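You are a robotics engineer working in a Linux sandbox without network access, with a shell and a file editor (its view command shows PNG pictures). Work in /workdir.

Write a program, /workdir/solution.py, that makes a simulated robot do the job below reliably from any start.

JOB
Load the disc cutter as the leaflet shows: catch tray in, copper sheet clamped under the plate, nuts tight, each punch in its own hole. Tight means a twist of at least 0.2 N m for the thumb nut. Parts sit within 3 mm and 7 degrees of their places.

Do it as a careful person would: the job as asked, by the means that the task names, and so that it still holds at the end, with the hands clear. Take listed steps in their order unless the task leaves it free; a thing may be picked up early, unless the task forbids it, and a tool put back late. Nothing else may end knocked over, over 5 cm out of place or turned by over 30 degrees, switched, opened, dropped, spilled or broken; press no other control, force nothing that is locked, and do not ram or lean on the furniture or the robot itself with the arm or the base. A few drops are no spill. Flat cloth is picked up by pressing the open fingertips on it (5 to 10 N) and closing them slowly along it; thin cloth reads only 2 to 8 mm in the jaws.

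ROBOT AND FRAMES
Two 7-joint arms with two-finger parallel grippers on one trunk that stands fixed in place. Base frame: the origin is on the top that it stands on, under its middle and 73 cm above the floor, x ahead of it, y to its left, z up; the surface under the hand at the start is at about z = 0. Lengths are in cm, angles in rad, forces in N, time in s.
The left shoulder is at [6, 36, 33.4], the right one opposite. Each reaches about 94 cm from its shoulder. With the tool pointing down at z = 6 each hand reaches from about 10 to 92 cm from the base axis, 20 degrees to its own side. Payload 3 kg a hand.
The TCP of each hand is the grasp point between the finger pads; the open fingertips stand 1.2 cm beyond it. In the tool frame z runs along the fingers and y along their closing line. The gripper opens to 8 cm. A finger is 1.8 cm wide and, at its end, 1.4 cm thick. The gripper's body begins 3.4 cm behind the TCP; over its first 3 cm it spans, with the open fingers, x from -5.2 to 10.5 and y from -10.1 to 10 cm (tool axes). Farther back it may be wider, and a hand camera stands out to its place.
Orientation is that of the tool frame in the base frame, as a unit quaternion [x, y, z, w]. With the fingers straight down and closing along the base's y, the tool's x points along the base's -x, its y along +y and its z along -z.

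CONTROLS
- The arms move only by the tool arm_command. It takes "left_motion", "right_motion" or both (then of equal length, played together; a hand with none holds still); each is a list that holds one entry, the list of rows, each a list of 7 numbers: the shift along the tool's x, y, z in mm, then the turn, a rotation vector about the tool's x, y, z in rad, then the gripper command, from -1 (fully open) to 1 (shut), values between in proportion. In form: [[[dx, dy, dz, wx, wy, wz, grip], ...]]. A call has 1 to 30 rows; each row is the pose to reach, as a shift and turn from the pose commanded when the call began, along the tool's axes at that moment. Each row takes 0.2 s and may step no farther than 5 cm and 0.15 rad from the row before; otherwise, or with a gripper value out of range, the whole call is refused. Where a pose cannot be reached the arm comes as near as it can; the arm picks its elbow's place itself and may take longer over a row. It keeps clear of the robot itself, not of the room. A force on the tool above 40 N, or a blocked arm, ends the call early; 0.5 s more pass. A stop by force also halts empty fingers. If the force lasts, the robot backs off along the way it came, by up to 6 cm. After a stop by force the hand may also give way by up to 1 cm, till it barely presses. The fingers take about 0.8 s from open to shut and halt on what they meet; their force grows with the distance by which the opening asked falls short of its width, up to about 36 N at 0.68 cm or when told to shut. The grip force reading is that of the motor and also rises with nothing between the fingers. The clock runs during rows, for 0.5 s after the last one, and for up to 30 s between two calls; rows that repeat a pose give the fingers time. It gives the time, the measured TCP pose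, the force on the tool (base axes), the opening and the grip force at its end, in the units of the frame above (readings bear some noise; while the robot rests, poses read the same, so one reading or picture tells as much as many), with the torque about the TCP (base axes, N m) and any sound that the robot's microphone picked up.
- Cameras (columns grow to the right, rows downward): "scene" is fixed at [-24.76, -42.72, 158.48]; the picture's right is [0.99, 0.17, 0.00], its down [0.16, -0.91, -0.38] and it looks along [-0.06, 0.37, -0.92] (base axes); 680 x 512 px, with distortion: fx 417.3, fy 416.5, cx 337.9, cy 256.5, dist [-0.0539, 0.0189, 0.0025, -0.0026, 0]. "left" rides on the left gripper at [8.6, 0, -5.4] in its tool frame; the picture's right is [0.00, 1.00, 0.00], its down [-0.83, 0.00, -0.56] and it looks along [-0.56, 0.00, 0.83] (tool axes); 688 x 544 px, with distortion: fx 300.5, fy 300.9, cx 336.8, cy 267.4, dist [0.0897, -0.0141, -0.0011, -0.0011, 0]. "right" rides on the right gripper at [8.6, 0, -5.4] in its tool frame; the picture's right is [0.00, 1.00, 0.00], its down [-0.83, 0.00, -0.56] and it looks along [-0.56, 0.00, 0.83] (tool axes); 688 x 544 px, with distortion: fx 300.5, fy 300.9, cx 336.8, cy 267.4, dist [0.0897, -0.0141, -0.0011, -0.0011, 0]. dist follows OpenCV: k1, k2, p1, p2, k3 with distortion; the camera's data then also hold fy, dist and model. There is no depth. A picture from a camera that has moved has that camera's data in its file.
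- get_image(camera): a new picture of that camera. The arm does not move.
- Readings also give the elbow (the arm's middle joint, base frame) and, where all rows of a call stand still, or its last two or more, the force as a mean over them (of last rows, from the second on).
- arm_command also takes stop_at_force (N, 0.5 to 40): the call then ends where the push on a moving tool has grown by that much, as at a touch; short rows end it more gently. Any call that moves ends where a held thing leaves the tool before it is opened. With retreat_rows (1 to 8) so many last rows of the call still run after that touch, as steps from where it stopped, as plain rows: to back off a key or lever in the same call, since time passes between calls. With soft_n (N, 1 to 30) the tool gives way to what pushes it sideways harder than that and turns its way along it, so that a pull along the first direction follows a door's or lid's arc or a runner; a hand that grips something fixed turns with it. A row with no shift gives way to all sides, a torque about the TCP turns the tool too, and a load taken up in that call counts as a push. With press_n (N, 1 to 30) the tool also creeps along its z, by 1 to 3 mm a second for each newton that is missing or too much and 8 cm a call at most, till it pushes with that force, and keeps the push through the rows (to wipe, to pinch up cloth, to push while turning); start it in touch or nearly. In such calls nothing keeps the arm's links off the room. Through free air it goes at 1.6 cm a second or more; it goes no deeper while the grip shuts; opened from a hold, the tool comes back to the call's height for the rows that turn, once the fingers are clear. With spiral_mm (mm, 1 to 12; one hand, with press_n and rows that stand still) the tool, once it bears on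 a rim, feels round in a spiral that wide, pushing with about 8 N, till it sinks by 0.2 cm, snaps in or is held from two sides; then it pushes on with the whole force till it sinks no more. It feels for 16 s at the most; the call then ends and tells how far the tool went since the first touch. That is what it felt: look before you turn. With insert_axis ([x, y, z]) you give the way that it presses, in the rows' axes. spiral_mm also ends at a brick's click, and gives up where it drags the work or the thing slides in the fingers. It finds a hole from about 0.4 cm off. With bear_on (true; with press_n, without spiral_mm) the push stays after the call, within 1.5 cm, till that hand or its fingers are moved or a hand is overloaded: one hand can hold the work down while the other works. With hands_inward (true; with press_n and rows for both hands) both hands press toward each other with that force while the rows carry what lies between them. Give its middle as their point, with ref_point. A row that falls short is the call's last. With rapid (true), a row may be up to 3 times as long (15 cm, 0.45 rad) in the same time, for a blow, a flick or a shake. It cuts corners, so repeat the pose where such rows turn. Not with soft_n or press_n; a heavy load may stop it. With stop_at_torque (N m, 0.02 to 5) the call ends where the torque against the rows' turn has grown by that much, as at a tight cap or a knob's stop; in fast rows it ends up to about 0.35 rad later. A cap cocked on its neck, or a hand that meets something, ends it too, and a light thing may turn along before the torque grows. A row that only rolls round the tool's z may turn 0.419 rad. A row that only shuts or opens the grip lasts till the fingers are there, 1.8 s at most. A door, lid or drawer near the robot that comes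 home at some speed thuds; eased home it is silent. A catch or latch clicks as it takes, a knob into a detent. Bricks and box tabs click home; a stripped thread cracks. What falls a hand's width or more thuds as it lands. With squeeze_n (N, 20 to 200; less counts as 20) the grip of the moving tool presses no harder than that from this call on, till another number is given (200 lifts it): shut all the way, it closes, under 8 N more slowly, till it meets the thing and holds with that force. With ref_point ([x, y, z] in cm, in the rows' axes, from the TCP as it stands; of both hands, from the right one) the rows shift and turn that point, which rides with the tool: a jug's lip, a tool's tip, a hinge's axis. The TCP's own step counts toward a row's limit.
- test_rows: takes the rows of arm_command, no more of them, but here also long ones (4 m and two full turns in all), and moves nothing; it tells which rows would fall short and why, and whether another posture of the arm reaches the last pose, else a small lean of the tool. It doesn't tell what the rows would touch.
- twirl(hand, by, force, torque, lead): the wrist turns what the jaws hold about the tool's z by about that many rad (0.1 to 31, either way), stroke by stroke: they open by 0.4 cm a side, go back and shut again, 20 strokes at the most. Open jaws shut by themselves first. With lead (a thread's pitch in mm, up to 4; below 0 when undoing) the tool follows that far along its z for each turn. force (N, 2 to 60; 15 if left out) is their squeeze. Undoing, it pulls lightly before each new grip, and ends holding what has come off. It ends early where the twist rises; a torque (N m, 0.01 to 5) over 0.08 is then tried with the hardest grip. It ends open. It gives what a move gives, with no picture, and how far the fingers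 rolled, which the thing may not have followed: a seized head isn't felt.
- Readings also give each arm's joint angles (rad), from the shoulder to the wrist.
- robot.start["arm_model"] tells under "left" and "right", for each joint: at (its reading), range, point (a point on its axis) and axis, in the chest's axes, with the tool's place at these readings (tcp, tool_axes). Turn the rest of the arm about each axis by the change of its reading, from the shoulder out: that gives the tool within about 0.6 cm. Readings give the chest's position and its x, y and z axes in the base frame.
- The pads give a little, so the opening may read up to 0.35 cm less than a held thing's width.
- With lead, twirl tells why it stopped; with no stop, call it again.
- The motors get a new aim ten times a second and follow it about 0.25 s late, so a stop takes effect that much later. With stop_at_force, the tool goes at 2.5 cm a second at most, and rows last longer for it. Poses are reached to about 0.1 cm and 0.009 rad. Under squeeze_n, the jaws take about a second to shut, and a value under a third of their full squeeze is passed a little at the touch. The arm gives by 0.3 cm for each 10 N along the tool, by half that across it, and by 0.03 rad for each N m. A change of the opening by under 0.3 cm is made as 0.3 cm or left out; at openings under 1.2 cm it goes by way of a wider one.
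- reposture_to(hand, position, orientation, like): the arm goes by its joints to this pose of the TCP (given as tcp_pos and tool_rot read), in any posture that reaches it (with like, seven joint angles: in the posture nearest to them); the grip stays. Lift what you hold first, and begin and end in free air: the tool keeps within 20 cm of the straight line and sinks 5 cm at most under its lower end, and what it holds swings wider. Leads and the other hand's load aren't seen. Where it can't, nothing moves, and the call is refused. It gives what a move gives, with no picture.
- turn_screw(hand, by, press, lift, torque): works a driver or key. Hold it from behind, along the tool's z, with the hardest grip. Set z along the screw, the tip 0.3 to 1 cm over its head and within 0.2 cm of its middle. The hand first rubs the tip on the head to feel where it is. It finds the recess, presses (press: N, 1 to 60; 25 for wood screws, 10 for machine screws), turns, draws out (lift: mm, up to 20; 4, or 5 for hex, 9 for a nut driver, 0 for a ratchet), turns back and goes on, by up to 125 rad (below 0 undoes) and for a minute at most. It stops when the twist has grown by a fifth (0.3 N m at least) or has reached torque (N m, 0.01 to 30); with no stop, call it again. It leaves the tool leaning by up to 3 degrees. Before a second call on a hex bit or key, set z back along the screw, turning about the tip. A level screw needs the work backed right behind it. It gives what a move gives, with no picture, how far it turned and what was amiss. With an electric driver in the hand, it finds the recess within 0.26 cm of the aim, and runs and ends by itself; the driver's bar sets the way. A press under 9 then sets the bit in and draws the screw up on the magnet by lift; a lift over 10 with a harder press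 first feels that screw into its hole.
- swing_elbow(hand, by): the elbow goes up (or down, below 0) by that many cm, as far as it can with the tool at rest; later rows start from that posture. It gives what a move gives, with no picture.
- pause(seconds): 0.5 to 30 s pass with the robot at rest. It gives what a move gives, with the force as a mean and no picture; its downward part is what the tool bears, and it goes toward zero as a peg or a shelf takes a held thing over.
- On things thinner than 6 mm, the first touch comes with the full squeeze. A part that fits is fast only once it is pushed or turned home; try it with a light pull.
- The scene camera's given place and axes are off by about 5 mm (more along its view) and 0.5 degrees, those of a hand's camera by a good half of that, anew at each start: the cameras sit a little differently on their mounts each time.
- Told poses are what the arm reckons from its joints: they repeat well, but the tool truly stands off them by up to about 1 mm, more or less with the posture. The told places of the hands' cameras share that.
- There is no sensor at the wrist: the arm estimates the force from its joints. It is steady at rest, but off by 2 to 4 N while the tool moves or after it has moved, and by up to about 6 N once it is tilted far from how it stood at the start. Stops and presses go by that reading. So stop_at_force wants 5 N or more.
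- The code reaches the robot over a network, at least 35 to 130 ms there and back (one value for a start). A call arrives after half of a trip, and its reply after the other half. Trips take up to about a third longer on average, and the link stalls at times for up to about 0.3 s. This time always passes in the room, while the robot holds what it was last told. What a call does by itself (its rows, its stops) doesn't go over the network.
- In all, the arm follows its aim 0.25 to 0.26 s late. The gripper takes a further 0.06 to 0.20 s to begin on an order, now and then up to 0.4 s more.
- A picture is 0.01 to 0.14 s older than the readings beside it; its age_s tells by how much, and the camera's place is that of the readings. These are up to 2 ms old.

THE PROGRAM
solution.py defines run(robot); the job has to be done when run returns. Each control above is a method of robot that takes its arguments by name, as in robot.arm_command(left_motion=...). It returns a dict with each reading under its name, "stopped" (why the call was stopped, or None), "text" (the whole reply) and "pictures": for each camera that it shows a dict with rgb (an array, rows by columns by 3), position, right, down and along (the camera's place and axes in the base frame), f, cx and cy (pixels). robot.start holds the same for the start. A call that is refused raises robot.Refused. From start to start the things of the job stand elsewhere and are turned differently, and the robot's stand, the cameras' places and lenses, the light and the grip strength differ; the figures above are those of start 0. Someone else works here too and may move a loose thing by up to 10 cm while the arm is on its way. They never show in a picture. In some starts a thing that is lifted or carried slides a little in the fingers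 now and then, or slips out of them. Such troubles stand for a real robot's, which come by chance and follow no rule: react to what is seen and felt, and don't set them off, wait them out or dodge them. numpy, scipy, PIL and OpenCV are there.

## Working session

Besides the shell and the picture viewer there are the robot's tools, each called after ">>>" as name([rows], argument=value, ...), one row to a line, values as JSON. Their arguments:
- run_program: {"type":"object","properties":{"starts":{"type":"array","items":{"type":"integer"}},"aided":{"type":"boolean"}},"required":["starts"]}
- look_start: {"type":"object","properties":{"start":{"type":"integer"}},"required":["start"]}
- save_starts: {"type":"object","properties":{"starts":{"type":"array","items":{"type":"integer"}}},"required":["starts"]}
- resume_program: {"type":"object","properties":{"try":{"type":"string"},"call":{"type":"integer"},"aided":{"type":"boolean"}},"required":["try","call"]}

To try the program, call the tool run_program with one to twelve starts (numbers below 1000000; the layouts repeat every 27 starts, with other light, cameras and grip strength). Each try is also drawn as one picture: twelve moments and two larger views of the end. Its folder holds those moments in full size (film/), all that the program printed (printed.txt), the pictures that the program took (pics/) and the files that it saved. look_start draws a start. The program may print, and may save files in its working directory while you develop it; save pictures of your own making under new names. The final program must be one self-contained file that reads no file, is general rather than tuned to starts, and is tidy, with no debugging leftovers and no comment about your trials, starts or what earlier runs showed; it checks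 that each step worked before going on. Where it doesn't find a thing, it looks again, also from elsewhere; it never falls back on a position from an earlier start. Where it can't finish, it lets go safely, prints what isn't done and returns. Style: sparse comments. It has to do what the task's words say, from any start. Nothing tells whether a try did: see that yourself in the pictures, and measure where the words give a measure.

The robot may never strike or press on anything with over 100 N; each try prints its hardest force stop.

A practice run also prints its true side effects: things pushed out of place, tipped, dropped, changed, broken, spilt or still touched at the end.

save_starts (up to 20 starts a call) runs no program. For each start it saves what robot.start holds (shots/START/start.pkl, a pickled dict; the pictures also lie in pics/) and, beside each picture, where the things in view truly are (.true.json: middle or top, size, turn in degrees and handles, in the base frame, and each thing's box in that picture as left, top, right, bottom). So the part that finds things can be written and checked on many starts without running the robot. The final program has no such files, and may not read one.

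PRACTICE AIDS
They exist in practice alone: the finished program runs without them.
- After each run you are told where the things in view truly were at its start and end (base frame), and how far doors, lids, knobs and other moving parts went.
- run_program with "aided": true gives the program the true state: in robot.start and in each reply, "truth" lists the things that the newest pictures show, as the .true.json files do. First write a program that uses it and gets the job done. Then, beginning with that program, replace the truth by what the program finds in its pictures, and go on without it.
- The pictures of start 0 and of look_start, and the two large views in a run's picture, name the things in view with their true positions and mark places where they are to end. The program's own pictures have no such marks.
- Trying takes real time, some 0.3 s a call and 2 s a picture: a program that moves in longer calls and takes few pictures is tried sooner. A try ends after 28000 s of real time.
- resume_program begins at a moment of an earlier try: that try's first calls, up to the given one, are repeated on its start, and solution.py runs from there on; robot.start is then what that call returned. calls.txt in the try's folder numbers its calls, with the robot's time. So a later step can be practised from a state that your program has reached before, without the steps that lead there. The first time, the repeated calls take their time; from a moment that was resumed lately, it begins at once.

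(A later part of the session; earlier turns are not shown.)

```bash
cd /workdir; cat src/d_fit.py src/f_drive.py
```

```text
# ---------------------------------------------------------------- fitting shapes to pictures

LEVEL = (1.0, 1.0, 0.01, 0.03, 0.03, 3)
LOOSE = (1.0, 1.0, 0.5, 8, 8, 6)
FALLEN = (2.0, 2.0, 2.0, 20, 20, 15)
HOMING = (9, 6, 4, 3, 2)


def strokes(corners, step=0.3):
    """Samples along a closed line, each as a point and a second one just beyond it."""
    closed = np.concatenate([corners, corners[:1]])
    run = np.r_[0, np.cumsum(np.linalg.norm(np.diff(closed, axis=0), axis=1))]
    at = np.linspace(0, run[-1], max(14, round(run[-1] / step)), endpoint=False)[:, None] + [0.05, 0.06]
    return np.stack([np.interp(at, run, coordinate) for coordinate in closed.T], -1)


def circle(radius, z, y=0.0):
    angles = np.linspace(0, 2 * np.pi, 32, endpoint=False)
    return np.c_[radius * np.cos(angles), y + radius * np.sin(angles), np.full(32, z)]


def rectangle(x0, x1, y0, y1, z):
    return np.array([(x0, y0, z), (x1, y0, z), (x1, y1, z), (x0, y1, z)], float)


class Shape:
    """A thing's solids, the convex bodies whose outline shows in its tint, and the edges marked on it."""

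    def __init__(self, blocks, bodies=(), marks=(), tint=None, step=0.3):
        self.blocks, self.tint = blocks, tint
        self.bodies = [np.concatenate(body) for body in bodies]
        self.marks = np.concatenate([strokes(mark, step) for mark in marks] + [np.zeros((0, 2, 3))])
        self.points = np.concatenate([block.surface() for block in blocks])
        self.middle = (self.points.min(0) + self.points.max(0)) / 2

    def solids(self, T):
        return [block.placed(T) for block in self.blocks]

    def outline(self, T, view):
        camera = inverse(view.camera()) @ T

        def flat(points):
            local = apply(camera, points)
            return (view.focal * local[:, :2] / np.maximum(local[:, 2:], 0.5)).astype(np.float32)

        rims = [body[cv2.convexHull(flat(body), returnPoints=False)[:, 0]] for body in self.bodies]
        found = [np.zeros((0, 2, 3))]
        for rim in rims:
            edges = strokes(rim, 0.25)
            for other in (flat(other) for other in rims if other is not rim):
                edges = edges[[cv2.pointPolygonTest(other, p, True) < -1 for p in flat(edges[:, 0]).tolist()]]
            found.append(edges)
        return np.concatenate(found)

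    def edges(self, T, view, others=()):
        """The samples of its edges that the view shows, in its own frame, and which lie on the outline."""
        outline = self.outline(T, view)
        edges = np.concatenate([outline, self.marks])
        outer = np.arange(len(edges)) < len(outline)
        points = apply(T, edges[:, 0])
        seen = view.shows(view.project(points))
        raised = points + 0.1 * np.sign(edges[:, 0, 2:] - 0.5) * T[:3, 2]
        seen[~outer] &= ~hidden(raised[~outer], view.eye, self.solids(T))
        seen &= ~hidden(points, view.eye, others)
        return edges[seen], outer[seen]


def nearest_edges(view, edges, outer, tint, reach):
    """For each sample: the best edge within reach across it, the normal, its offset in pixels and its weight."""
    pixels = view.project(edges)
    along = unit(pixels[:, 1] - pixels[:, 0])
    normal = along[:, ::-1] * [1, -1]
    step = 0.5 if reach < 9 else 1.0
    offsets = np.arange(-reach - 2, reach + 2.01, step)
    line = pixels[:, :1] + offsets[:, None] * normal[:, None]
    profile = sum(sample(view.balanced, line + k * along[:, None]) for k in (-1, 0, 1)) / 3
    change = np.linalg.norm(np.gradient(profile, step, axis=1), axis=2) / np.sqrt(profile.mean(2) + 0.05)
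    fitting = view.shows(line).astype(float)
    if tint:
        inside = sample(view.tint(tint), line - 2.5 * normal[:, None])
        outside = sample(view.tint(tint), line + 2.5 * normal[:, None])
        fitting *= np.where(outer[:, None], 0.3 + 0.7 * ramp(inside - outside, -0.1, 0.4), 1)
    peak = (change >= np.roll(change, 1, 1)) & (change >= np.roll(change, -1, 1)) & (np.abs(offsets) <= reach)
    merit = peak * fitting * np.sqrt(change) * (1 - 0.5 * (offsets / reach) ** 2)
    best = np.clip(merit.argmax(1), 1, len(offsets) - 2)
    rows = np.arange(len(best))
    a, b, c = (change[rows, best + k] for k in (-1, 0, 1))
    offset = offsets[best] + step * np.clip(0.5 * (a - c) / np.minimum(a - 2 * b + c, -1e-6), -0.5, 0.5)
    weight = (peak * fitting)[rows, best] * ramp(b, 2 * view.noise, 5 * view.noise + 0.01)
    return pixels[:, 0] + offset[:, None] * normal, normal, offset, weight


def agreement(shape, T, views, others=()):
    """The share of the shape's visible edges that the pictures bear out, and how many samples are visible."""
    total, count = 0.0, 0
    for view in views:
        edges, outer = shape.edges(T, view, others)
        if len(edges) > 3:
            _, _, offset, weight = nearest_edges(view, apply(T, edges), outer, shape.tint, 2)
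            total, count = total + (weight * np.exp(-(offset / 1.3) ** 2)).sum(), count + len(edges)
    return total / max(count, 1), count


def fit(shape, T, views, spread, reaches=(6, 3, 2), others=(), frame=None, lens=None):
    """The pose near T whose edges match the views.

    spread gives the likely shift (cm) and turn (degrees) along the frame's axes, by default upright ones at the
    shape's middle. With a lens, the mount of its camera is corrected as well.
    """
    frame = pose(apply(T, shape.middle)) if frame is None else frame
    sigma = np.r_[spread[:3], np.radians(spread[3:]), [0.3] * 3 + [0.006] * 3 if lens else []]
    x = np.r_[np.zeros(6), lens.mount if lens else []]
    local = inverse(frame) @ T

    def posed(x):
        return frame @ twisted(x) @ local

    for reach in reaches:
        found = []
        for view in views:
            edges, outer = shape.edges(posed(x), view, others)
            if len(edges) > 3:
                nearness = np.clip(28 / np.linalg.norm(view.eye - frame[:3, 3]), 1, 1 + max(reach - 2, 0) / 4)
                found.append((view, edges[:, 0],
                              *nearest_edges(view, apply(posed(x), edges), outer, shape.tint, round(reach * nearness))))
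        if not found:
            break

        def misses(x):
            at, mount = posed(x), x[6:] if lens else None
            return np.concatenate([((view.project(apply(at, points), mount) - pixels) * normal).sum(1)
                                   for view, points, pixels, normal, _, _ in found])

        trust, miss = np.concatenate([f[-1] for f in found]), misses(x)
        slope = np.stack([(misses(x + 1e-3 * step) - miss) / 1e-3 for step in np.diag(sigma)], 1)
        change = np.zeros(len(x))
        for scale in np.linspace(reach, max(0.5, reach / 4), 6):
            weight = trust / (1 + ((miss + slope @ change) / scale) ** 2) / (4 * scale ** 2)
            change = -np.linalg.solve(slope.T * weight @ slope + np.eye(len(x)), slope.T * weight @ miss + x / sigma)
        x = x + change * sigma
        if lens:
            lens.mount = x[6:]
    return posed(x)


def fit_in_jaws(shape, taken, last, view, others):
    """The agreement and pose of a held thing: it is as it was taken or last seen, has sunk, or has slid some other way."""
    frame = view.tool @ pose(axes=swing_onto(Z, -view.tool[2, :3] * [1, 0, 1]))
    known = [(0, last)] if all(np.less(apart(taken, last), (0.15, 2))) else [(0.04, last), (0, taken)]
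    trials = [(doubt, T, pose(), (0.06, 0.05, 0.04, 0.3, 1.5, 0.3), (4, 3, 2)) for doubt, T in known]
    trials += [(doubt + 0.1, T, pose(z * Z), (0.08, 0.05, 0.8, 0.3, 1.5, 0.3), HOMING) for doubt, T in known for z in (0, 0.7, 1.5)]
    trials += [(0.25, last, pose(x * X, turn(Y, tilt)), (0.8, 0.05, 0.8, 0.5, 15, 0.5), HOMING)
               for x, tilt in ((0, 0), (0.7, 0), (-0.7, 0), (0, 15), (0, -15))]
    fits = [fit(shape, frame @ slide @ inverse(frame) @ T, [view], spread, reaches, others, frame)
            for _, T, slide, spread, reaches in trials]
    share, count = np.array([agreement(shape, T, [view], others) for T in fits]).T
    scores = share * np.minimum(count / max(0.8 * count[0], 20), 1)
    best = np.argmax(scores - [trial[0] for trial in trials])
    return scores[best], fits[best]


def hole_marks(z):
    return [circle(size / 2 + 0.015, z, y) for size, y in HOLE_Y.items()]


def cuboid(x0, x1, y0, y1, z0, z1, bevel=0.0):
    layers = [(z0, 1, 1), (z1, 1, 1), (z0 + bevel, 1, 0), (z0 + bevel, 0, 1), (z1 - bevel, 1, 0), (z1 - bevel, 0, 1)]
    return [rectangle(x0 + a * bevel, x1 - a * bevel, y0 + b * bevel, y1 - b * bevel, z)
            for z, a, b in layers[:6 if bevel else 2]]


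def punch_shape(size):
    r = size / 2
    body = [circle(r - 0.01, 0), circle(r - 0.01, PUNCH_LENGTH - 0.35), circle(r - 0.15, PUNCH_LENGTH)]
    return Shape([rod(pose(), r, 0, PUNCH_LENGTH)], [body], tint='black')


CUTTER = Shape(
    [block(-2.2, 2.2, -10, 10, 3.2, DIE_TOP), block(3.4, 4, -7, 7, BOARD_TOP, 3.2),
     block(-4, 4, 7, 10.4, BOARD_TOP, 3.2), block(-4, 4, -10.4, -7, BOARD_TOP, 3.2),
     rod(pose(STUD_Y * Y), 0.4, DIE_TOP, STUD_TOP), rod(pose(-STUD_Y * Y), 0.4, DIE_TOP, STUD_TOP)],
    [[circle(0.4, DIE_TOP, y), circle(0.4, STUD_TOP - 0.08, y), circle(0.32, STUD_TOP, y)] for y in (STUD_Y, -STUD_Y)],
    [rectangle(-2.2, 2.2, -10, 10, DIE_TOP), *hole_marks(DIE_TOP)])
BOARD = Shape([block(-10, 14, -28, 28, 0, BOARD_TOP)], [[rectangle(-10, 14, -28, 28, BOARD_TOP)]], tint='green')
RACKS = [block(8.2, 11.85, 13.2, 26.9, 0, 2.3), block(8.2, 11.85, -26.9, -13.2, 0, 2.3)]
BATTEN_TOP = (10.5, 0, 1.7)
BATTENS = [block(7.9, 13.1, y - 0.4, y + 0.4, 0, 1.7) for y in (-6.9, 6.9)]
BATTENS += [block(-6.2, -3.0, y - 0.4, y + 0.4, 0, 2.1) for y in (15, 25)]
CARD = pose((0, 0, 0.5), turn(Y, 30))
LEAFLET = Shape([Solid(CARD, (0, -21, 0), (14, 21, 30))], step=0.6,
                marks=[apply(CARD, rectangle(0, 30, -21, 21, 0)[:, ::-1])])
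TRAY = Shape([block(-3.3, 3.3, -6.6, 6.6, 0, 1.6), block(-6, -3.3, -0.8, 0.8, 0, 1.8)],
             [cuboid(-3.3, 3.3, -6.6, 6.6, 0, 1.6, 0.12), cuboid(-6, -3, -0.8, 0.8, 0, 1.8, 0.12)], tint='red')
SHEET = Shape([block(-2.7, 2.7, -7.5, 7.5, 0, 0.1)], [cuboid(-2.7, 2.7, -7.5, 7.5, 0, 0.1)], tint='copper')
PLATE = Shape([block(-2.1, 2.1, -10, 10, 0, 1.2)], [cuboid(-2.1, 2.1, -10, 10, 0, 1.2)],
              [rectangle(-2.1, 2.1, -10, 10, 1.2), *hole_marks(1.1), circle(0.42, 1.1, STUD_Y), circle(0.42, 1.1, -STUD_Y)])
NUT = Shape([rod(pose(), 1.3, 0.4, 1.5), rod(pose(), 0.73, 0, 0.4)],
            [[circle(1.22, 0.42), circle(1.3, 0.5), circle(1.3, 1.44), circle(1.24, 1.5)], [circle(0.73, 0), circle(0.73, 0.5)]],
            [circle(0.43, 1.5), circle(0.43, 0), circle(0.73, 0)], 'brass', 0.2)
PUNCHES = {size: punch_shape(size) for size in HOLE_Y}
# What shows only on the upper side: the tray's rim and the plate's numbers.
TOPS = {TRAY: Shape(TRAY.blocks, marks=[rectangle(-2.98, 2.98, -6.28, 6.28, 1.6)]),
        PLATE: Shape(PLATE.blocks, marks=[rectangle(-1.85, -1.55, y + side, y + side + 0.01, 1.2)
                                          for y in HOLE_Y.values() for side in (-0.25, 0.25)])}

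# ---------------------------------------------------------------- driving an arm

class Link:
    """The robot and its latest readings."""

    def __init__(self, robot):
        self.robot, self.reading = robot, robot.start

    def call(self, name, **arguments):
        reply = getattr(self.robot, name)(**arguments)
        if 'time_s' in reply:
            self.reading = reply
        if 'left the tool' in (reply.get('stopped') or ''):
            raise Trouble('a part slipped out of the fingers')
        return reply


class Arm:
    def __init__(self, link, name):
        start = link.robot.start
        self.link, self.name = link, name
        self.chain = Chain(start['arm_model'][name], pose(start['chest position'], np.array(start['chest axes']).T))
        self.side = np.sign(self.chain.shoulder[1])
        self.lens, self.other = Lens(), None
        self.opening, self.load = 8.0, NOTHING

    def read(self, what):
        return np.array(self.link.reading[f'{self.name}_{what}'], float)

    @property
    def tool(self):
        return pose(self.read('tcp_pos'), Rotation.from_quat(self.read('tool_rot')).as_matrix())

    @property
    def joints(self):
        return self.read('joint angles')

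    @property
    def width(self):
        return float(self.read('width'))

    def rows(self, goals, pace):
        """Rows that lead through the goals in straight lines, pace cm to a row."""
        here, last, rows = inverse(self.tool), np.eye(4), []
        for goal in goals:
            goal = here @ goal
            shift, twist = goal[:3, 3] - last[:3, 3], rotvec(last[:3, :3].T @ goal[:3, :3])
            count = max(1, math.ceil(np.linalg.norm(shift) / pace), math.ceil(np.linalg.norm(twist) / 0.1))
            for part in np.arange(1, count + 1) / count:
                axes = last[:3, :3] @ Rotation.from_rotvec(part * twist).as_matrix()
                rows.append([*(10 * (last[:3, 3] + part * shift)).tolist(), *rotvec(axes).tolist(), 1 - self.opening / 4])
            last = goal
        return rows

    def command(self, rows, **options):
        return self.link.call('arm_command', **{self.name + '_motion': [rows]}, **options)

    def move(self, *goals, pace=2.5, rest=0, **options):
        """Straight moves; returns why they were stopped, or None."""
        rows = self.rows(goals, pace)
        while len(rows) + rest > 30:
            pace *= 1.3
            rows = self.rows(goals, pace)
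        return self.command(rows + rows[-1:] * rest, **options)['stopped']

    def wait(self, count=1, **options):
        return self.command([[0, 0, 0, 0, 0, 0, 1 - self.opening / 4]] * count, **options)['stopped']

    def roll(self, steps, **options):
        """Steps on the tool's own axis, each as its shift, its angle and the opening."""
        rows = [[0, 0, float(10 * shift), 0, 0, float(angle), 1 - opening / 4] for shift, angle, opening in steps]
        if self.command(rows, **options)['stopped']:
            raise Trouble(f'the {self.name} hand was stopped as it turned')

    def ease(self, *goals, pace=0.5, force=8):
        """Straight moves that end at a touch; True if the tool got there."""
        before = self.read('contact_force')
        stopped = self.move(*goals, pace=pace, rest=1, stop_at_force=force)
        if stopped and np.linalg.norm(self.read('contact_force') - before) < 0.5 * force and len(goals) == 1:
            self.move(*goals, pace=min(pace, 0.2), rest=1, stop_at_force=force)
        distance, angle = apart(self.tool, goals[-1])
        return distance < 0.3 and angle < 2

    def jaws(self, opening, **options):
        if opening != self.opening:
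            self.opening = float(opening)
            self.wait(2, **options)

    def reaches(self, *goals):
        reply = self.link.call('test_rows', **{self.name + '_motion': [self.rows(goals, 3.0)[:30]]})
        return 'fall short' not in reply['text']

    def swing(self, q):
        """Go by the joints to a posture; False where the robot refuses."""
        goal = self.chain.forward(q[None])[0][0]
        try:
            reply = self.link.call('reposture_to', hand=self.name, position=goal[:3, 3].tolist(), like=q.tolist(),
                                   orientation=Rotation.from_matrix(goal[:3, :3]).as_quat().tolist())
        except self.link.robot.Refused:
            return False
        if reply['stopped']:
            raise Trouble(f'the {self.name} arm was stopped on its way: {reply["stopped"]}')
        return True

    def look(self):
        self.wait()
        picture = self.link.call('get_image', camera=self.name)['pictures'][self.name]
        return View(picture, self.lens, self.tool, self.width)
```

```bash
cd /workdir; cat src/g_plan.py src/b_arm.py; cat z_drop.py; cat dev.sh build.sh lg.sh ev.sh
```

```text
# ---------------------------------------------------------------- ways for an arm

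REST = np.array([0.45, -0.25, -0.4, 1.6, -0.1, 2.1, -0.5])
TWISTS = (0.3, 0.0, 0.7, 1.1, -0.4)


def trunk_of(arms):
    """The pole between the arms, and their feet."""
    solids = [rod(pose(), 5, 0, 7.5), rod(pose((-4, 0, 0)), 3, 0, 110)]
    for arm in arms:
        T = pose(arm.chain.shoulder * [1, 1, 0])
        solids += [rod(T, 8, 0, 28), Solid(T, (-16, -9.5, 0), (3.5, 9.5, 5))]
    return solids


def room_beside(tools, width, solids):
    """Room between the hand at these poses and the solids, beyond what must be kept."""
    return np.minimum(gap(carried(tools, HAND_BODY), solids, most=2) - 0.3,
                      gap(carried(tools, finger_points(width)), solids, most=2) - 0.12)


class Planner:
    """Finds postures and ways for one arm among the solids on the bench, with the other arm standing still."""

    def __init__(self, arm, other, other_joints, bench, without=()):
        self.arm, self.chain = arm, arm.chain
        self.room, self.things, self.supports = bench.room(), bench.things(*without), bench.supports()
        self.trunk = bench.trunk[:2] + [foot.grown(1.4) for foot in bench.trunk[2:]]
        tool, centres = other.chain.spheres(other_joints[None])
        _, points, axes = other.chain.forward(other_joints[None])
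        self.other = [rod(pose(c), r - 0.8, 0.8 - r, r - 0.8) for c, r in zip(centres[0], Chain.RADII)]
        self.other += [Solid(tool[0], (-5.3, -10.4, -12), (11.3, 10.4, FINGERTIP)),
                       rod(pose(points[0, 1], swing_onto(Z, axes[0, 1])), 7, -12, 12)]

    def link_room(self, q):
        _, centres = self.chain.spheres(q)
        return np.minimum.reduce([gap(centres, self.room, Chain.RADII) - 2.0,
                                  gap(centres, self.things + self.supports, Chain.RADII) - 0.5,
                                  gap(centres[:, 4:], self.trunk + self.other, Chain.RADII[4:]) - 1.2,
                                  gap(centres[:, :4], self.trunk[:2] + self.other, Chain.RADII[:4]) - 2.0])

    def hand_room(self, tools, width):
        """Room around the hand, beyond what must be kept; negative where it would touch."""
        body, fingers = carried(tools, HAND_BODY), carried(tools, finger_points(width))
        room = np.minimum.reduce([room_beside(tools, width, self.things), gap(body, self.supports + self.room, most=2) - 0.3,
                                  gap(fingers, self.room + self.trunk, most=2) - 0.4,
                                  gap(body[:, ::2], self.trunk + self.other, most=2) - 0.3])
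        floor = gap(fingers, self.supports, most=0.2) - 0.1
        return np.where(floor < 0, np.minimum(room, floor), room)

    def postures(self, paths):
        """For paths (n, k, 4, 4) of tool poses, the best posture at each first pose and its worth (< 0: none)."""
        count = len(paths)
        best, worth = np.zeros((count, 7)), np.full(count, -1.0)
        for twist in TWISTS:
            todo = np.flatnonzero(worth < 0.8)
            if not len(todo):
                break
            start, room = self.chain.solve(paths[todo, 0], self.chain.guess(paths[todo, 0], twist), True)
            q, value = start, np.ones(len(todo))
            for k in range(paths.shape[1]):
                if k:
                    q, room = self.chain.solve(paths[todo, k], q, rounds=5)
                value = np.minimum.reduce([value, (room - 0.07) / 0.3, self.link_room(q) / 2.5])
            better = value > worth[todo] + 0.05 * (worth[todo] > 0)
            best[todo[better]], worth[todo[better]] = start[better], value[better]
        return best, worth

    def leg_is_clear(self, a, b):
        """Whether the straight way between two postures keeps its distance, or at least that of its ends."""
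        q = np.linspace(a, b, max(5, math.ceil(np.abs(b - a).max() / 0.05)))
        links = self.link_room(q)
        if links.min() < min(-0.3, links[0] - 0.1):
            return False
        tools = self.chain.forward(q)[0]
        points = carried(tools, np.concatenate([hand_points(self.arm.width)[::2], self.arm.load]))
        away = np.linalg.norm(tools[:, None, :3, 3] - tools[[0, -1], :3, 3], axis=2)
        for solids, kept in ((self.things + self.supports + self.room, 2.0), (self.trunk + self.other, 1.5)):
            room = gap(points, solids)
            if (room < np.minimum((np.minimum(room[[0, -1]], 1.0) - 0.1 + 0.2 * away).min(1), kept)).any():
                return False
        return points[..., 2].min() > -0.5

    def stopovers(self, q):
        """Postures above the given one, and toward the open middle of the bench."""
        tool = self.chain.forward(q[None])[0][0]
        outward = unit((tool[:3, 3] - self.chain.shoulder) * [1, 1, 0])
        inward = unit(np.array([30, 0, 0]) - tool[:3, 3] * [1, 1, 0])
        shifts = [6 * Z, 12 * Z, 8 * Z + 7 * inward, 8 * Z + 6 * outward, 20 * Z + 8 * inward, 10 * Z + 16 * inward]
        found, room = self.chain.solve(np.array([moved(tool, s) for s in shifts]), np.tile(q, (len(shifts), 1)))
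        return list(found[room > 0.06])

    def hubs(self, *ends):
        """Postures in free air, with the wrist rolled as at the ends."""
        side = self.arm.side
        places = ((34, 4, 26), (40, 22, 36), (26, -6, 24), (36, -12, 36), (44, 38, 42))
        tools = np.array([pose((x, side * y, z), tool_axes(-side * 70)) for x, y, z in places])
        found, room = self.chain.solve(tools, self.chain.guess(tools, 0.3), True)
        return [np.r_[q[:6], end[6]] for q in found[room > 0] for end in ends]

    def way(self, goal, refused):
        """The shortest clear way to a posture as a list of postures, or None."""
        start = self.arm.joints
        nodes = np.array([start, goal, *self.stopovers(start), *self.stopovers(goal), *self.hubs(start, goal)])
        length = np.abs(nodes[:, None] - nodes).max(2) + 0.6
        for leg in refused:
            length[np.ix_(*(np.abs(nodes - q).max(1) < 0.1 for q in leg))] = 0
        clear = set()
        while True:
            before, path = dijkstra(length, indices=0, return_predecessors=True)[1], [1]
            if before[1] < 0:
                return None
            while path[0]:
                path.insert(0, before[path[0]])
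            for leg in zip(path, path[1:]):
                if leg not in clear and not self.leg_is_clear(*nodes[list(leg)]):
                    length[leg] = 0
                    break
                clear.add(leg)
            else:
                return nodes[path[1:]]

    def travel(self, goal):
        """Take the arm to a posture; False if there is no way."""
        refused = []
        while len(refused) < 5:
            way = self.way(goal, refused)
            if way is None:
                break
            for q in way:
                here = self.arm.joints
                if np.abs(q - here).max() > 0.01 and not self.arm.swing(q):
                    refused.append((here, q))
                    break
            else:
                return True
        return False

    def lookouts(self, tools):
        """Postures for those of the tool poses that can be reached with room to spare."""
        tools = np.array(tools)
        postures, worth = self.postures(tools[:, None])
        return list(postures[(worth > 0) & (self.hand_room(tools, 8) > 0.8)])

# ---------------------------------------------------------------- the arms

CAMERA = (8.6, 0, -5.4)
BODY_BLOCKS = [block(-2.1, 2.1, -10.2, 10.2, -5.0, -3.4), block(-3.2, 3.2, -10.4, 10.4, -12.5, -6.0),
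               block(-5.3, -2.0, -1.9, 1.9, -8.5, -4.2), block(6.9, 11.3, -2.0, 2.0, -9.5, -4.2),
               block(3.2, 9.0, -1.2, 1.2, -12.0, -8.0)]
FINGER_BLOCKS = [block(-0.9, 0.9, 0, 1.45, -0.7, FINGERTIP), block(-1.0, 1.0, 0.3, 2.1, -2.0, -0.7),
                 block(-1.1, 1.1, 0.3, 2.7, -3.4, -2.0)]
HAND_BODY = np.concatenate([solid.surface(step) for solid, step in zip(BODY_BLOCKS, (0.9, 1.7, 1.1, 1.1, 2.0))])
FINGER = np.concatenate([solid.surface(step) for solid, step in zip(FINGER_BLOCKS, (0.5, 0.7, 0.8))])


def finger_points(width):
    one = FINGER + np.multiply.outer(width, Y / 2)[..., None, :]
    return np.concatenate([one, one * [1, -1, 1]], -2)


def hand_points(width):
    return np.concatenate([HAND_BODY, finger_points(width)])


def finger_solids(tool, width):
    sides = [tool @ pose(axes=turn(Z, angle)) @ pose(Y * width / 2) for angle in (0, 180)]
    return [solid.placed(side) for side in sides for solid in FINGER_BLOCKS]


class Chain:
    """Kinematics of one arm, for many postures at once."""

    RADII = np.array([6.5, 6.3, 6.3, 6.0, 5.5, 5.0, 5.0, 5.3, 5.3, 5.0, 4.8])

    def __init__(self, model, chest):
        self.at = np.array(model['at'])
        self.low, self.high = np.array(model['range']).T
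        self.middle = (self.low + self.high) / 2
        self.point = apply(chest, model['point'])
        self.axis = np.array([chest[:3, :3] @ unit(a) for a in model['axis']])
        self.tool = chest @ pose(model['tcp'], Rotation.from_matrix(np.array(model['tool_axes']).T).as_matrix())
        self.shoulder = self.point[0]

    def forward(self, q):
        """Tool poses, and a point on and the direction of each joint's axis."""
        T = np.tile(np.eye(4), (len(q), 1, 1))
        points, axes = [], []
        for i, (point, axis) in enumerate(zip(self.point, self.axis)):
            points.append(T[:, :3, :3] @ point + T[:, :3, 3])
            axes.append(T[:, :3, :3] @ axis)
            step = np.tile(np.eye(4), (len(q), 1, 1))
            step[:, :3, :3] = Rotation.from_rotvec(np.outer(q[:, i] - self.at[i], axis)).as_matrix()
            step[:, :3, 3] = point - step[:, :3, :3] @ point
            T = T @ step
        return T @ self.tool, np.stack(points, 1), np.stack(axes, 1)

    def solve(self, goals, q, hold_elbow=False, rounds=14):
        """Postures for the goals from first guesses q, and the room left to the joints' ends (< 0: no way)."""
        q = np.array(q, float)
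        for _ in range(rounds):
            T, points, axes = self.forward(q)
            error = np.c_[(goals[:, :3, 3] - T[:, :3, 3]) / 30, rotvec(goals[:, :3, :3] @ T[:, :3, :3].swapaxes(1, 2))]
            J = np.concatenate([np.cross(axes, T[:, None, :3, 3] - points) / 30, axes], 2)
            if hold_elbow:
                J[:, 2] = 0
            step = (J @ np.linalg.solve(J.swapaxes(1, 2) @ J + 1e-3 * np.eye(6), error[..., None]))[..., 0]
            q += step / np.maximum(np.abs(step).max(1, keepdims=True) / 0.5, 1)
            if hold_elbow:
                q[:, 6] = (q[:, 6] - self.middle[6] + np.pi) % (2 * np.pi) - np.pi + self.middle[6]
        room = np.minimum(q - self.low, self.high - q) * [1, 1, 1, 2, 1, 1, 1]
        return q, np.where(np.linalg.norm(error, axis=1) < 0.003, room.min(1), -1)

    def guess(self, goals, twist):
        """Elbow-up postures facing the goals, with the upper arm's joint set to twist."""
        reach = goals[:, :3, 3] - 20 * goals[:, :3, 2] - self.shoulder
        facing = np.arctan2(reach[:, 1], reach[:, 0]) * np.sign(self.axis[0, 2])
        q = np.tile([0, 0.05, 0, 2.4, 0, 0.7, 0], (len(goals), 1))
        q[:, 2] = twist
        q[:, 0] = facing - q[:, 2]
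        T, _, axes = self.forward(q)
        a, b = T[:, :3, 1], goals[:, :3, 1]
        q[:, 6] = np.arctan2((np.cross(a, b) * axes[:, 6]).sum(1), (a * b).sum(1))
        return q

    def spheres(self, q):
        """Tool poses, and the centres of spheres that cover the links from the upper arm to the flange."""
        _, p, a = found = self.forward(q)
        back = -found[0][:, :3, 2]
        fore = p[:, 4] - p[:, 3]
        return found[0], np.stack([
            (p[:, 1] + 2 * p[:, 2]) / 3, p[:, 3] + 6.5 * a[:, 3], p[:, 3] - 6.5 * a[:, 3], p[:, 3] + 0.35 * fore,
            p[:, 3] + 0.65 * fore, p[:, 4] + 7 * a[:, 5], p[:, 4] - 7 * a[:, 5], p[:, 4], p[:, 6] + 14 * back,
            p[:, 6] + 7 * back, p[:, 6] + 2 * back], 1)



# practice only: let parts go on their way (or turn them over), to try the recovery
DROPS = [0, 0, 0, 1, 1, 1, 2, 2, 2]
FLIPS = [0, 2, 3]
LAST = 2
def flipping(j): return j.bench.cutter.T[0, 3] < 31
_swing = Arm.swing
def swing(self, q):
    j = D['job']
    if j.held and j.arm is self and j.bench.parts.index(j.held) in DROPS and not flipping(j) and not j.grip.askew:
        rng = D.setdefault('rng', np.random.default_rng(int(1e5 * abs(j.bench.cutter.T[0, 3])) % 9973))
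        way = np.linalg.norm(self.chain.forward(q[None])[0][0][:3, 3] - self.tool[:3, 3])
        D['left'] = D.get('left') or rng.uniform(1, {SHEET: 18, PLATE: 11}.get(j.held.shape, 22))
        u, D['left'] = D['left'] / max(way, 0.01), D['left'] - way
        if u < 1 or j.planned is q or np.allclose(j.planned, q):
            D['left'] = None; u = min(u, 0.95)
            DROPS.remove(j.bench.parts.index(j.held))
            if _swing(self, self.joints + u * (q - self.joints)):
                say('DROP', j.held.name, round(u, 2), r2(self.tool[:3, 3] - j.bench.board[:3, 3], 1))
                self.jaws(min(self.width + 1.6, 8)); self.wait(3); self.jaws(0)
                raise Trouble('forced drop ' + str(len(DROPS)))
    return _swing(self, q)
Arm.swing = swing
wrap(Job, 'go', lambda j, r, a, q: None, lambda j, a, q: setattr(j, 'planned', q))
wrap(Job, 'drag', lambda j, r, p: say('DRAGGED', err(p)))
_step = Job.step
def step(j):
    b = j.bench
    if b.parts[3 if flipping(j) else LAST].done: return False
    part = next(p for p in b.parts if not p.done)
    if flipping(j) and b.parts.index(part) in FLIPS and part.T is not None:
        FLIPS.remove(b.parts.index(part)); keep = part.T; part.T = overturned(part.shape, part.T)
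        move = j.chooser.aside(part, False, b.parts, NOTHING)
        if move:
            say('FLIP', part.name); part.failures = 1; j.carry_out(move); raise Trouble('turned over ' + part.name)
        part.T = keep
    return _step(j)
Job.step = step
def work(self):
    troubles, known = [], False
    for _ in range(90):
        try:
            if not known:
                self.clear_hands(); self.survey(); known = True
            if not self.step(): break
        except Trouble as trouble:
            print(f'Trouble: {trouble}.')
            troubles, known = troubles + [str(trouble)], False
            if len(troubles) > 22 or troubles[-3:].count(troubles[-1]) > 2: break
Job.work = work
def undone(j): return [p.name for p in j.bench.parts[:3] if not p.done]
Job.undone = undone
#!/bin/bash
cd /workdir; ./build.sh src/*.py z_debug.py "$@"; python3 -m pyflakes solution.py 2>/dev/null | head; python3 -c "import ast;ast.parse(open('solution.py').read())"
#!/bin/bash
cat "$@" > /workdir/solution.py
#!/bin/bash
# lg.sh RUN [pattern-to-drop] : compact log
cat /workdir/runs/$1/log.txt | awk "/NO WAY/{if(p)next;p=1;print;next}{p=0;print}" | sed -E 's/^\[([0-9]+) ([0-9]+)s cpu[0-9]+\]/\1/; s/ mm punch//; s/truetilt/tt/g; s/stop arm_command .\x27(stop_at_force|press_n)\x27: ([0-9]+)./\1 \2/; s/stop_at_force/stop/; s/\(the readings.*\| tcp/| tcp/; s/\[\x27stops so far[^]]*\]//; s/ \[\]$//; s/thumb //; s/guide //; s/copper //; s/catch //; s/, /,/g' | cut -c1-${W:-165}
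#!/bin/bash
# ev.sh RUN [from-call] [kinds] : events only
W=${W:-150} ./lg.sh $1 | awk -v f=${2:-0} '$1>=f' | grep -E "TROUBLE|MOVE|DROP|DRAGGED|FLIP|stop (8|6|18|20|12|15)|stop reposture|stop arm_command|press_n|NO WAY|^[0-9]+     (${3:-tray|sheet|plate})" | awk '/TROUBLE forced/{next}{print}' | sed -E 's/ cost [0-9.+]+//; s/ place yaw.*grip/ grip/; s/row [0-9]+ \((left|right) hand\): //; s/ q \[.*//; s/ dyaw.*//' | awk '/^[0-9]+     /{k=$2; v=$3; sub(/at\[/,"",v); split(v,a,","); if(k in X && (a[1]-X[k])^2+(a[2]-Y[k])^2<0.1)next; X[k]=a[1]; Y[k]=a[2]}{print}'
```

```bash
cd /workdir; cat lib.py; cat z_debug.py; cat mkstate.py mkexp.py; ls; ls runs | tail -20
```

```text
import glob, pickle, sys, time
for f in sorted(glob.glob('/workdir/src/[a-z]_*.py')): exec(compile(open(f).read(), f, 'exec'))
def data(s):
    d = pickle.load(open(sorted(glob.glob(f'/workdir/runs/*_start{s}/data.pkl'))[-1], 'rb'))
    mounts = {h: Lens() for h in HANDS}
    vs = []
    for k in d['shots']:
        v = View(k['picture'], mounts[k['hand']], k['tool'], k['width']); v.tag, v.hand = k['tag'], k['hand']; vs.append(v)
    return vs, d['truth']
def sheet_of(ims, cols, sc=1.0, f='/workdir/v.png'):
    ims = [cv2.resize(i, None, fx=sc, fy=sc, interpolation=cv2.INTER_AREA if sc < 1 else cv2.INTER_CUBIC) for i in ims]
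    ims = [np.dstack([i] * 3) if i.ndim == 2 else i for i in ims]
    while len(ims) % cols: ims.append(np.zeros_like(ims[0]))
    cv2.imwrite(f, np.vstack([np.hstack(ims[i:i + cols]) for i in range(0, len(ims), cols)])[:, :, ::-1])
def crop(v, P, size=200, sc=2, marks=None):
    u = v.project(np.array(P, float)); M = np.array([[-sc, 0, size / 2 + sc * u[0]], [0, -sc, size / 2 + sc * u[1]]])
    im = cv2.warpAffine(v.rgb, M, (size, size), flags=cv2.INTER_CUBIC)
    if marks is not None:
        for p in v.project(marks) @ M[:, :2].T + M[:, 2]: cv2.circle(im, tuple(np.clip(p, -9, 9999).round().astype(int).tolist()), 1, (0, 255, 255), -1)
    return im
def phys(run, f='phys.pkl'):
    d = pickle.load(open(glob.glob(f'/workdir/runs/{run}*/{f}')[0], 'rb'))
    mounts = {h: Lens() for h in HANDS}; vs = []
    for k in d['shots']:
        v = View(k['picture'], mounts[k['hand']], k['tool'], k['width']); v.tag, v.hand, v.truth = k['tag'], k['hand'], k.get('truth'); vs.append(v)
    return vs
def lab(im, t):
    im = np.ascontiguousarray(im); cv2.putText(im, t, (5, 20), 0, 0.7, (0, 255, 255), 2); return im

def ortho(v, C, x0, x1, y0, y1, z, ppc, img=None):
    xs = np.arange(x1, x0, -1 / ppc); ys = np.arange(y1, y0, -1 / ppc)
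    P = np.stack([*np.meshgrid(xs, ys, indexing='ij'), np.full((len(xs), len(ys)), z)], -1)
    uv = v.project(apply(C, P)).astype(np.float32)
    return cv2.remap(v.rgb if img is None else img, uv, None, cv2.INTER_CUBIC)
def get(tr, n): return [t for t in tr if n in t['name']]
def cutter_of(tr): return pose(np.array(get(tr, 'cutter base')[0]['centre']) * [1, 1, 0])
def calibrated(s):
    vs, tr = data(s); C = cutter_of(tr)
    for h in HANDS:
        hv = [v for v in vs if v.hand == h and v.tag in ('die', 'survey')]
        if hv: fit(CUTTER, C, hv, (1, 1, .01, .05, .05, 3), (12, 8, 5, 3, 2, 2), lens=hv[0].lens)
    return vs, tr, C
SIZES = {'ten': 1.0, 'twelve': 1.2, 'fourteen': 1.4, 'sixteen': 1.6, 'nineteen': 1.9, 'twenty-two': 2.2}
def shape_of(t):
    n = t['name']
    return PUNCHES[SIZES[n.split()[0]]] if 'punch' in n else {'catch tray': TRAY, 'copper sheet': SHEET, 'guide plate': PLATE, 'thumb nut': NUT}.get(n)
def rough(t):
    sh = shape_of(t); return pose(t['centre'], turn(Z, t['yaw'] + 90)) @ pose(-sh.middle)
def overlay(v, sh, T, size=400, sc=2, others=()):
    e, o = sh.edges(T, v, others); return crop(v, apply(T, sh.middle), size, sc, apply(T, e[:, 0]))
def trunk_solids():
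    t = [rod(pose(), 5, 0, 7.5), rod(pose((-4, 0, 0)), 3, 0, 110)]
    for y in (36, -36): T = pose((6, y, 0)); t += [rod(T, 8, 0, 28), Solid(T, (-16, -9.5, 0), (3.5, 9.5, 5))]
    return t
def compare(bench, tr, quiet=True):
    out = []
    for p in bench.parts:
        ts = [t for t in tr if shape_of(t) is p.shape]
        if p.T is None: out.append(f'MISSING {p.name}'); continue
        if not ts: continue
        t = min(ts, key=lambda t: np.linalg.norm(p.middle - t['centre'])); e = p.middle - t['centre']
        dt = tilt_of(p.T) - t['tilt']; dy = 0
        if p.shape in (TRAY, PLATE, SHEET): dy = (heading(p.T) - t['yaw'] - 90 + 180) % 360 - 180
        if p.shape is SHEET: dy = (dy + 90) % 180 - 90
        bad = np.linalg.norm(e) > 0.3 or abs(dt) > 4 or abs(dy) > 2
        if bad or not quiet: out.append(f"{'BAD ' if bad else ''}{p.name} e{e.round(2).tolist()} tilt {tilt_of(p.T):.0f}/{t['tilt']} dy {dy:.1f} s{getattr(p, 'score', 0):.2f}")
        elif p.size and t['tilt'] > 45: out.append(f'{p.name} top->{p.T[:2, 2].round(1).tolist()} at x{(p.middle - bench.board[:3, 3])[0]:.0f}')
    return out
class FakeRobot:
    class Refused(Exception): pass
    def __init__(s): s.start = pickle.load(open('/workdir/shots/13/start.pkl', 'rb'))
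def job_from(state):
    j = Job(FakeRobot()); b = j.bench
    b.board, b.leaflet, b.cutter.T = state['board'], state['leaflet'], state['cutter']; b.cloth = [Solid(T, -h, h) for T, h in state['cloth']]
    for p, (T, d) in zip(b.parts, state['parts']): p.T, p.done = T, d
    b.sheet.home = b.sheet.T
    return j
def lean_of(T): return f'y{math.degrees(math.atan2(-T[1, 0], -T[0, 0])):.0f} l{math.degrees(math.asin(np.clip(T[2, 0], -1, 1))):.0f}'
def dry(j, verbose=True):
    b = j.bench; out = []
    def carry_out(m):
        t = time.time() - j.t0
        if verbose or not m.final or m.cost > 3.5 or t > 8: out.append(f"{m.part.name} {m.arm.name[0]} {'' if m.final else 'ASIDE' + str((m.place.T[:3, 3] - b.board[:3, 3]).round().tolist()) + ' T%d' % tilt_of(m.place.T)} {'RELAY ' + lean_of(m.grip.relay.tool) + str(m.grip.relay.tool[2, 3]) + ('' if j.chooser.meeting(m.arm, m.part, m.grip, m.grip.relay) else ' NOMEET') if m.grip.relay else ''}{'ASKEW' * m.grip.askew} g{m.grip.approach[:3, 3].round(1).tolist()} c{m.grip.cost:.1f}+{m.pick.cost:.1f}+{m.place.cost:.1f} {lean_of(m.pick.T @ m.grip.tool)}>{lean_of(m.place.T @ (m.grip.relay or m.grip).tool)} {t:.0f}s")
        m.part.T, m.part.done = m.place.T, m.final; j.t0 = time.time()
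    j.carry_out = carry_out; [setattr(n, 'twist', 1) for n in b.nuts]; j.t0 = time.time()
    try:
        for _ in range(30):
            if not j.step(): break
        else: out.append('LOOP')
    except Trouble as e: out.append(f'TROUBLE {e} {time.time() - j.t0:.0f}s')
    return out
def why(j, part, n=6, grips=None):
    b = j.bench; rows = []
    loose = [o for o in b.parts if o is not part and o.T is not None and not o.done]
    for g in grips or grips_for(part):
        for T in likenesses(part, part.T):
            tools = np.array([T @ g.approach @ pose(-k * Z) for k in (HOVER, 3, 0)])
            if tools[0, 2, 2] > -0.15: continue
            body, fing = carried(tools, HAND_BODY).reshape(-1, 3), carried(tools, finger_points(g.opening)).reshape(-1, 3)
            th = b.things(part, *loose)
            c = dict(tb=gap(body, th) - .3, tf=gap(fing, th) - .12, sb=gap(body, b.supports()) - .3, sf=gap(fing, b.supports()) - .1, rb=gap(body, b.room()) - .3, rf=gap(fing, b.room()) - .4, trunk=min(gap(body, b.trunk), gap(fing, b.trunk)) - .7)
            for o in loose: c[o.name] = float(room_beside(tools, g.opening, o.solids()).min())
            rows.append((min(v for k, v in c.items() if ' ' not in k), c, g, tools))
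    rows.sort(key=lambda r: -r[0])
    for m, c, g, tools in rows[:n]:
        w = [round(float(Planner(a, a.other, REST, b, [part] + loose).postures(tools[None])[1][0]), 1) for a in (j.left, j.right)]
        print('   ', lean_of(tools[0]), 'grip', g.tool[:3, 3].round(2), (inverse(g.tool) @ g.approach)[1, 2:].round(2), {k: round(float(v), 2) for k, v in c.items() if v < 0.3}, 'ik L/R', w)
def run_views(run):
    """Views of a dev run, each with .m (meta); lenses as they were at the end."""
    import json
    from PIL import Image
    d = glob.glob(f'/workdir/runs/{run}')[0]; P = pickle.load(open(d + '/views.pkl', 'rb')); lenses = {h: Lens() for h in HANDS}; out = {}
    for m in P['views']: lenses[m['hand']].mount, lenses[m['hand']].white = m['mount'], m['white']
    files = sorted((f for f in glob.glob(d + '/pics/*.png') if not f.split('/')[-1].startswith('000')), key=lambda f: int(f.split('/')[-1].split('_')[0]))[-len(P['views']):]
    class Lazy(dict):
        def __missing__(s, n):
            m = s.meta[n]; f = files[list(s.meta).index(n)][:-4]; assert m['hand'] in f
            pic = json.load(open(f + '.json')); pic['rgb'] = np.array(Image.open(f + '.png').convert('RGB'))
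            v = View(pic, lenses[m['hand']], m['tool'], m['width']); v.m, v.n = m, n; s[n] = v; return v
    out = Lazy(); out.meta = {m['n']: m for m in P['views']}; out.start = P['start']; out.lenses = lenses
    return out
def job_at(V, n):
    FakeRobot.__init__ = lambda s: setattr(s, 'start', dict(V.start))
    m = V.meta[n]; j = job_from(m['state'])
    for a, q in zip((j.left, j.right), m['joints']):
        j.link.reading[a.name + '_joint angles'] = q; T = a.chain.forward(np.array(q)[None])[0][0]
        j.link.reading[a.name + '_tcp_pos'], j.link.reading[a.name + '_tool_rot'] = T[:3, 3], Rotation.from_matrix(T[:3, :3]).as_quat()
        a.lens = V.lenses[a.name]
    return j


import pickle, time, traceback
D = dict(n=0, truth=[], views=[], t0=time.process_time())
SIZES = {'ten': 1.0, 'twelve': 1.2, 'fourteen': 1.4, 'sixteen': 1.6, 'nineteen': 1.9, 'twenty-two': 2.2}
def shape_of(t):
    n = t['name']
    return PUNCHES[SIZES[n.split()[0]]] if 'punch' in n else {'catch tray': TRAY, 'copper sheet': SHEET, 'guide plate': PLATE, 'thumb nut': NUT, 'disc cutter base': CUTTER}.get(n)
def say(*a):
    with open('log.txt', 'a') as f: print(f"[{D['n']} {D.get('t', 0):.0f}s cpu{time.process_time() - D['t0']:.0f}]", *a, file=f)
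def r2(v, n=2): return np.round(np.asarray(v, float), n).tolist()
def err(p):
    if p.T is None: return f'{p.name}: none'
    ts = [t for t in D['truth'] if shape_of(t) is p.shape]
    s = f'{p.name} at{r2(p.middle - D["job"].bench.board[:3, 3], 1)} tilt {tilt_of(p.T):.0f} s{p.score:.2f}'
    if not ts: return s
    t = min(ts, key=lambda t: np.linalg.norm(p.middle - t['centre']))
    s += f' ERR{r2(p.middle - t["centre"])} truetilt {t["tilt"]}'
    if p.shape in (TRAY, PLATE, SHEET, CUTTER): s += f' dyaw {(heading(p.T) - t["yaw"]) % 180 - 90:.1f}'
    return s
_call = Link.call
def call(self, name, **kw):
    D['n'] += 1
    try: r = getattr(self.robot, name)(**kw)
    except self.robot.Refused as e:
        say('REFUSED', name, str(e)[:150]); raise
    if 'truth' in r and name == 'get_image': D['truth'] = r['truth']
    if 'time_s' in r: D['t'] = r['time_s']
    if r.get('stopped') or name == 'twirl' or 'spiral_mm' in kw or 'sound' in r.get('text', ''):
        a = D['job'].arm.name
        say('  stop', name, {k: v for k, v in kw.items() if k in ('stop_at_force', 'torque', 'press_n')}, '|', (r['stopped'] or '').split(';')[0].replace('the force on the tool changed by as much as was asked', 'touch').replace('stopped in ', '')[:90], '| tcp', r2(np.array(r[a + '_tcp_pos']) - D['job'].bench.board[:3, 3]) if D['job'].bench.board is not None else '', 'F', r[a + '_contact_force'], 'w', r[a + '_width'], 'q', r2(np.array(r[a + '_joint angles'])[[0, 6]], 1),
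            [l[:150] for l in r['text'].splitlines() if not l.startswith(('left_', 'right_', 'chest', 'head', 'time_s', 'stopped', 'left joints', 'right joints'))][:3])
    if name == 'test_rows' and 'fall short' in r['text']: say('  test_rows', r['text'][:200])
    class Fake:
        def __getattr__(s, n): return lambda **k: r
    real, self.robot = self.robot, Fake()
    try: return _call(self, name, **kw)
    finally: self.robot = real
Link.call = call
_look = Arm.look
def look(self):
    v = _look(self); v.n = D['n']; j = D['job']; b = j.bench
    D['views'].append(dict(n=D['n'], hand=self.name, tool=v.tool, width=v.width, mount=self.lens.mount.copy(), white=self.lens.white, truth=D['truth'], tag=traceback.extract_stack()[-2].name,
        held=j.held and b.parts.index(j.held), grip=j.held and j.grip.tool, joints=(j.left.joints, j.right.joints),
        state=dict(board=b.board, leaflet=b.leaflet, cutter=b.cutter.T, cloth=[(c.T, c.half) for c in b.cloth], parts=[(p.T, p.done) for p in b.parts])))
    return v
Arm.look = look
def wrap(cls, name, after, before=None):
    f = getattr(cls, name)
    def g(self, *a, **k):
        if before: before(self, *a, **k)
        r = f(self, *a, **k); after(self, r, *a, **k); return r
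    setattr(cls, name, g)
def after_survey(j, r):
    b = j.bench; say('SURVEY', err(b.cutter), 'leaflet', None if b.leaflet is None else r2((inverse(b.board) @ b.leaflet)[:2, 3], 1))
    seen = {}
    for v in D['views'][-30:]:
        for t in v['truth']:
            if shape_of(t): seen[(t['name'], tuple(np.round(np.array(t['centre']) / 2)) if 'nut' in t['name'] else 0)] = t
    keep, D['truth'] = D['truth'], list(seen.values())
    for p in b.parts:
        if not p.done: say('   ', err(p))
    D['truth'] = keep
wrap(Job, 'survey', after_survey)
def lean_of(T): return f'yaw {math.degrees(math.atan2(-T[1, 0], -T[0, 0])):.0f} lean {math.degrees(math.asin(np.clip(T[2, 0], -1, 1))):.0f}'
wrap(Job, 'carry_out', lambda j, r, m: say('  ->', 'DONE' if m.part.done else 'not done', err(m.part)),
     lambda j, m: say('MOVE', m.part.name, m.arm.name, 'final' if m.final else 'aside' + str(r2(m.place.T[:3, 3] - j.bench.board[:3, 3], 1)), f'cost {m.grip.cost:.1f}+{m.pick.cost:.1f}+{m.place.cost:.1f}', 'pick', lean_of(m.pick.T @ m.grip.tool), 'RELAY' * bool(m.grip.relay) + 'ASKEW' * m.grip.askew, 'place', lean_of(m.place.T @ (m.grip.relay or m.grip).tool), 'grip', r2(m.grip.approach[:3, 3])))
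wrap(Bench, 'track', lambda b, r, p, v: say('  track', err(p)))
wrap(Bench, 'check_seat', lambda b, r, p, v: say('  seat', r, err(p), 'rel', r2((inverse(b.cutter.T) @ p.T)[:3, 3])))
def before_sight(j, final): D['g'] = j.grip.tool
def after_sight(j, r, final):
    p = j.held; d = inverse(j.grip.tool) @ D['g']
    say('  sight', err(p), 'change', r2((inverse(j.grip.tool) @ pose(p.shape.middle) - inverse(D['g']) @ pose(p.shape.middle))[:3, 3]), f'{math.degrees(rotvec(d[:3, :3])[1]):.1f}', 'w', j.arm.width, '| cutter', err(j.bench.cutter).split('ERR')[-1] if final else '')
wrap(Job, 'sight', after_sight, before_sight)
wrap(Job, 'lower', lambda j, r, g, f: say('  lower', r, 'short', r2(j.arm.tool[:3, 3] - (g @ j.grip.tool)[:3, 3]), 'F', r2(j.arm.read('contact_force'), 1)))
wrap(Planner, 'travel', lambda p, r, g: r or say('  NO WAY', p.arm.name, r2(p.arm.joints), r2(g)))
_init = Job.__init__
def init(self, robot):
    D['job'] = self; _init(self, robot)
Job.__init__ = init
_tinit = Trouble.__init__
def tinit(self, *a): say('TROUBLE', *a); Exception.__init__(self, *a)
Trouble.__init__ = tinit
_run = run
def run(robot):
    try: _run(robot)
    finally:
        pickle.dump(dict(views=D['views'], start={k: v for k, v in robot.start.items() if k not in ('pictures',)}), open('views.pkl', 'wb')); say('END'); print(D['n'], 'calls', len(D['views']), 'pictures', D.get('t'), 's, cpu', round(time.process_time() - D['t0']))
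# mkstate.py RUN N [done indices] -> state.pkl
import sys,pickle,glob
P=pickle.load(open(glob.glob(f'runs/{sys.argv[1]}')[0]+'/views.pkl','rb')); ms={m['n']:m for m in P['views']}
st=dict(ms[int(sys.argv[2])]['state']); L={m['hand']:(m['mount'],m['white']) for m in P['views']}; old=pickle.load(open('state.pkl','rb'))['lenses']; st['lenses']=[L.get('left',old[0]),L.get('right',old[1])]
st['parts']=[(T,d or str(i) in sys.argv[3:]) for i,(T,d) in enumerate(st['parts'])]; print([int(d) for _,d in st['parts']])
pickle.dump(st,open('state.pkl','wb'))
# mkexp.py START_OR_PKL expfile -> solution.py with a known bench
import sys,pickle,glob
src=''.join(open(f).read() for f in sorted(glob.glob('src/*.py')))+open('z_debug.py').read()
a=sys.argv[1]; st=pickle.load(open(a if a.endswith('pkl') else f'bench{a}.pkl','rb'))
def plain(v):
    import numpy as np
    if isinstance(v,np.ndarray): return v.tolist()
    if isinstance(v,(list,tuple)): return [plain(x) for x in v]
    if isinstance(v,dict): return {k:plain(x) for k,x in v.items()}
    return bool(v) if isinstance(v,np.bool_) else v
src+=f'''
STATE = {plain(st)!r}
def known_job(robot):
    j = Job(robot); b = j.bench; A = lambda v: None if v is None else np.array(v)
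    b.board, b.leaflet, b.cutter.T = A(STATE['board']), A(STATE['leaflet']), A(STATE['cutter']); b.cloth = [Solid(A(T), -A(h), A(h)) for T, h in STATE['cloth']]
    for p, (T, d) in zip(b.parts, STATE['parts']): p.T, p.done = A(T), d
    b.sheet.home = b.sheet.T
    for arm, (mount, white) in zip((j.left, j.right), STATE.get('lenses', ())): arm.lens.mount, arm.lens.white = A(mount), A(white)
    return j
def tell(j, tag, name=None):
    a = j.arm; r = j.link.reading
    print(tag, 'tcp', r2(a.tool[:3, 3] - j.bench.board[:3, 3]), 'F', r2(a.read('contact_force'), 1), 'w', a.width, 'ff', a.read('finger_force'), (r['stopped'] or '')[:60])
    if name:
        a.look()
        for t in D['truth']:
            if name in t['name']: print('    ', t['name'], r2(np.array(t['centre']) - j.bench.board[:3, 3]), t['yaw'], t['tilt'])
'''+open(sys.argv[2]).read()
open('solution.py','w').write(src)
bench0.pkl
bench1.pkl
bench10.pkl
bench11.pkl
bench13.pkl
bench21.pkl
bench25.pkl
bench26.pkl
bench29.pkl
bench4.pkl
bench44.pkl
bench5.pkl
bench7.pkl
build.sh
c3.pkl
dev.py
dev.sh
e1.py
e2.py
e3.py
e4.py
e5.py
e6.py
e7.py
ed.py
ehead.py
ev.sh
g1.py
g2.py
g3.py
g4.py
g5.py
k1.py
k2.py
lg.sh
lib.py
mkbench.py
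mkexp.py
mkstate.py
o1.txt
o2.txt
pics
runs
s1.py
shots
show.py
solution.py
src
src_032
start0
state.pkl
state_021.pkl
summ.py
summ2.py
t.py
t2.py
tdrop.py
tdry.py
tf.sh
tfind.py
tsight.py
v.png
x1.py
x2.py
x3.py
x4.py
x5.py
x6.py
x7.py
xlib.py
z_debug.py
z_drop.py
030_start112
030_start114
030_start116
031_start116
032_start109
032_start110
032_start116
032_start117
032_start120
032_start5
033_start122
033_start123
033_start124
033_start125
034_start121
034_start126
034_start128
034_start129
034_start131
034_start132
```

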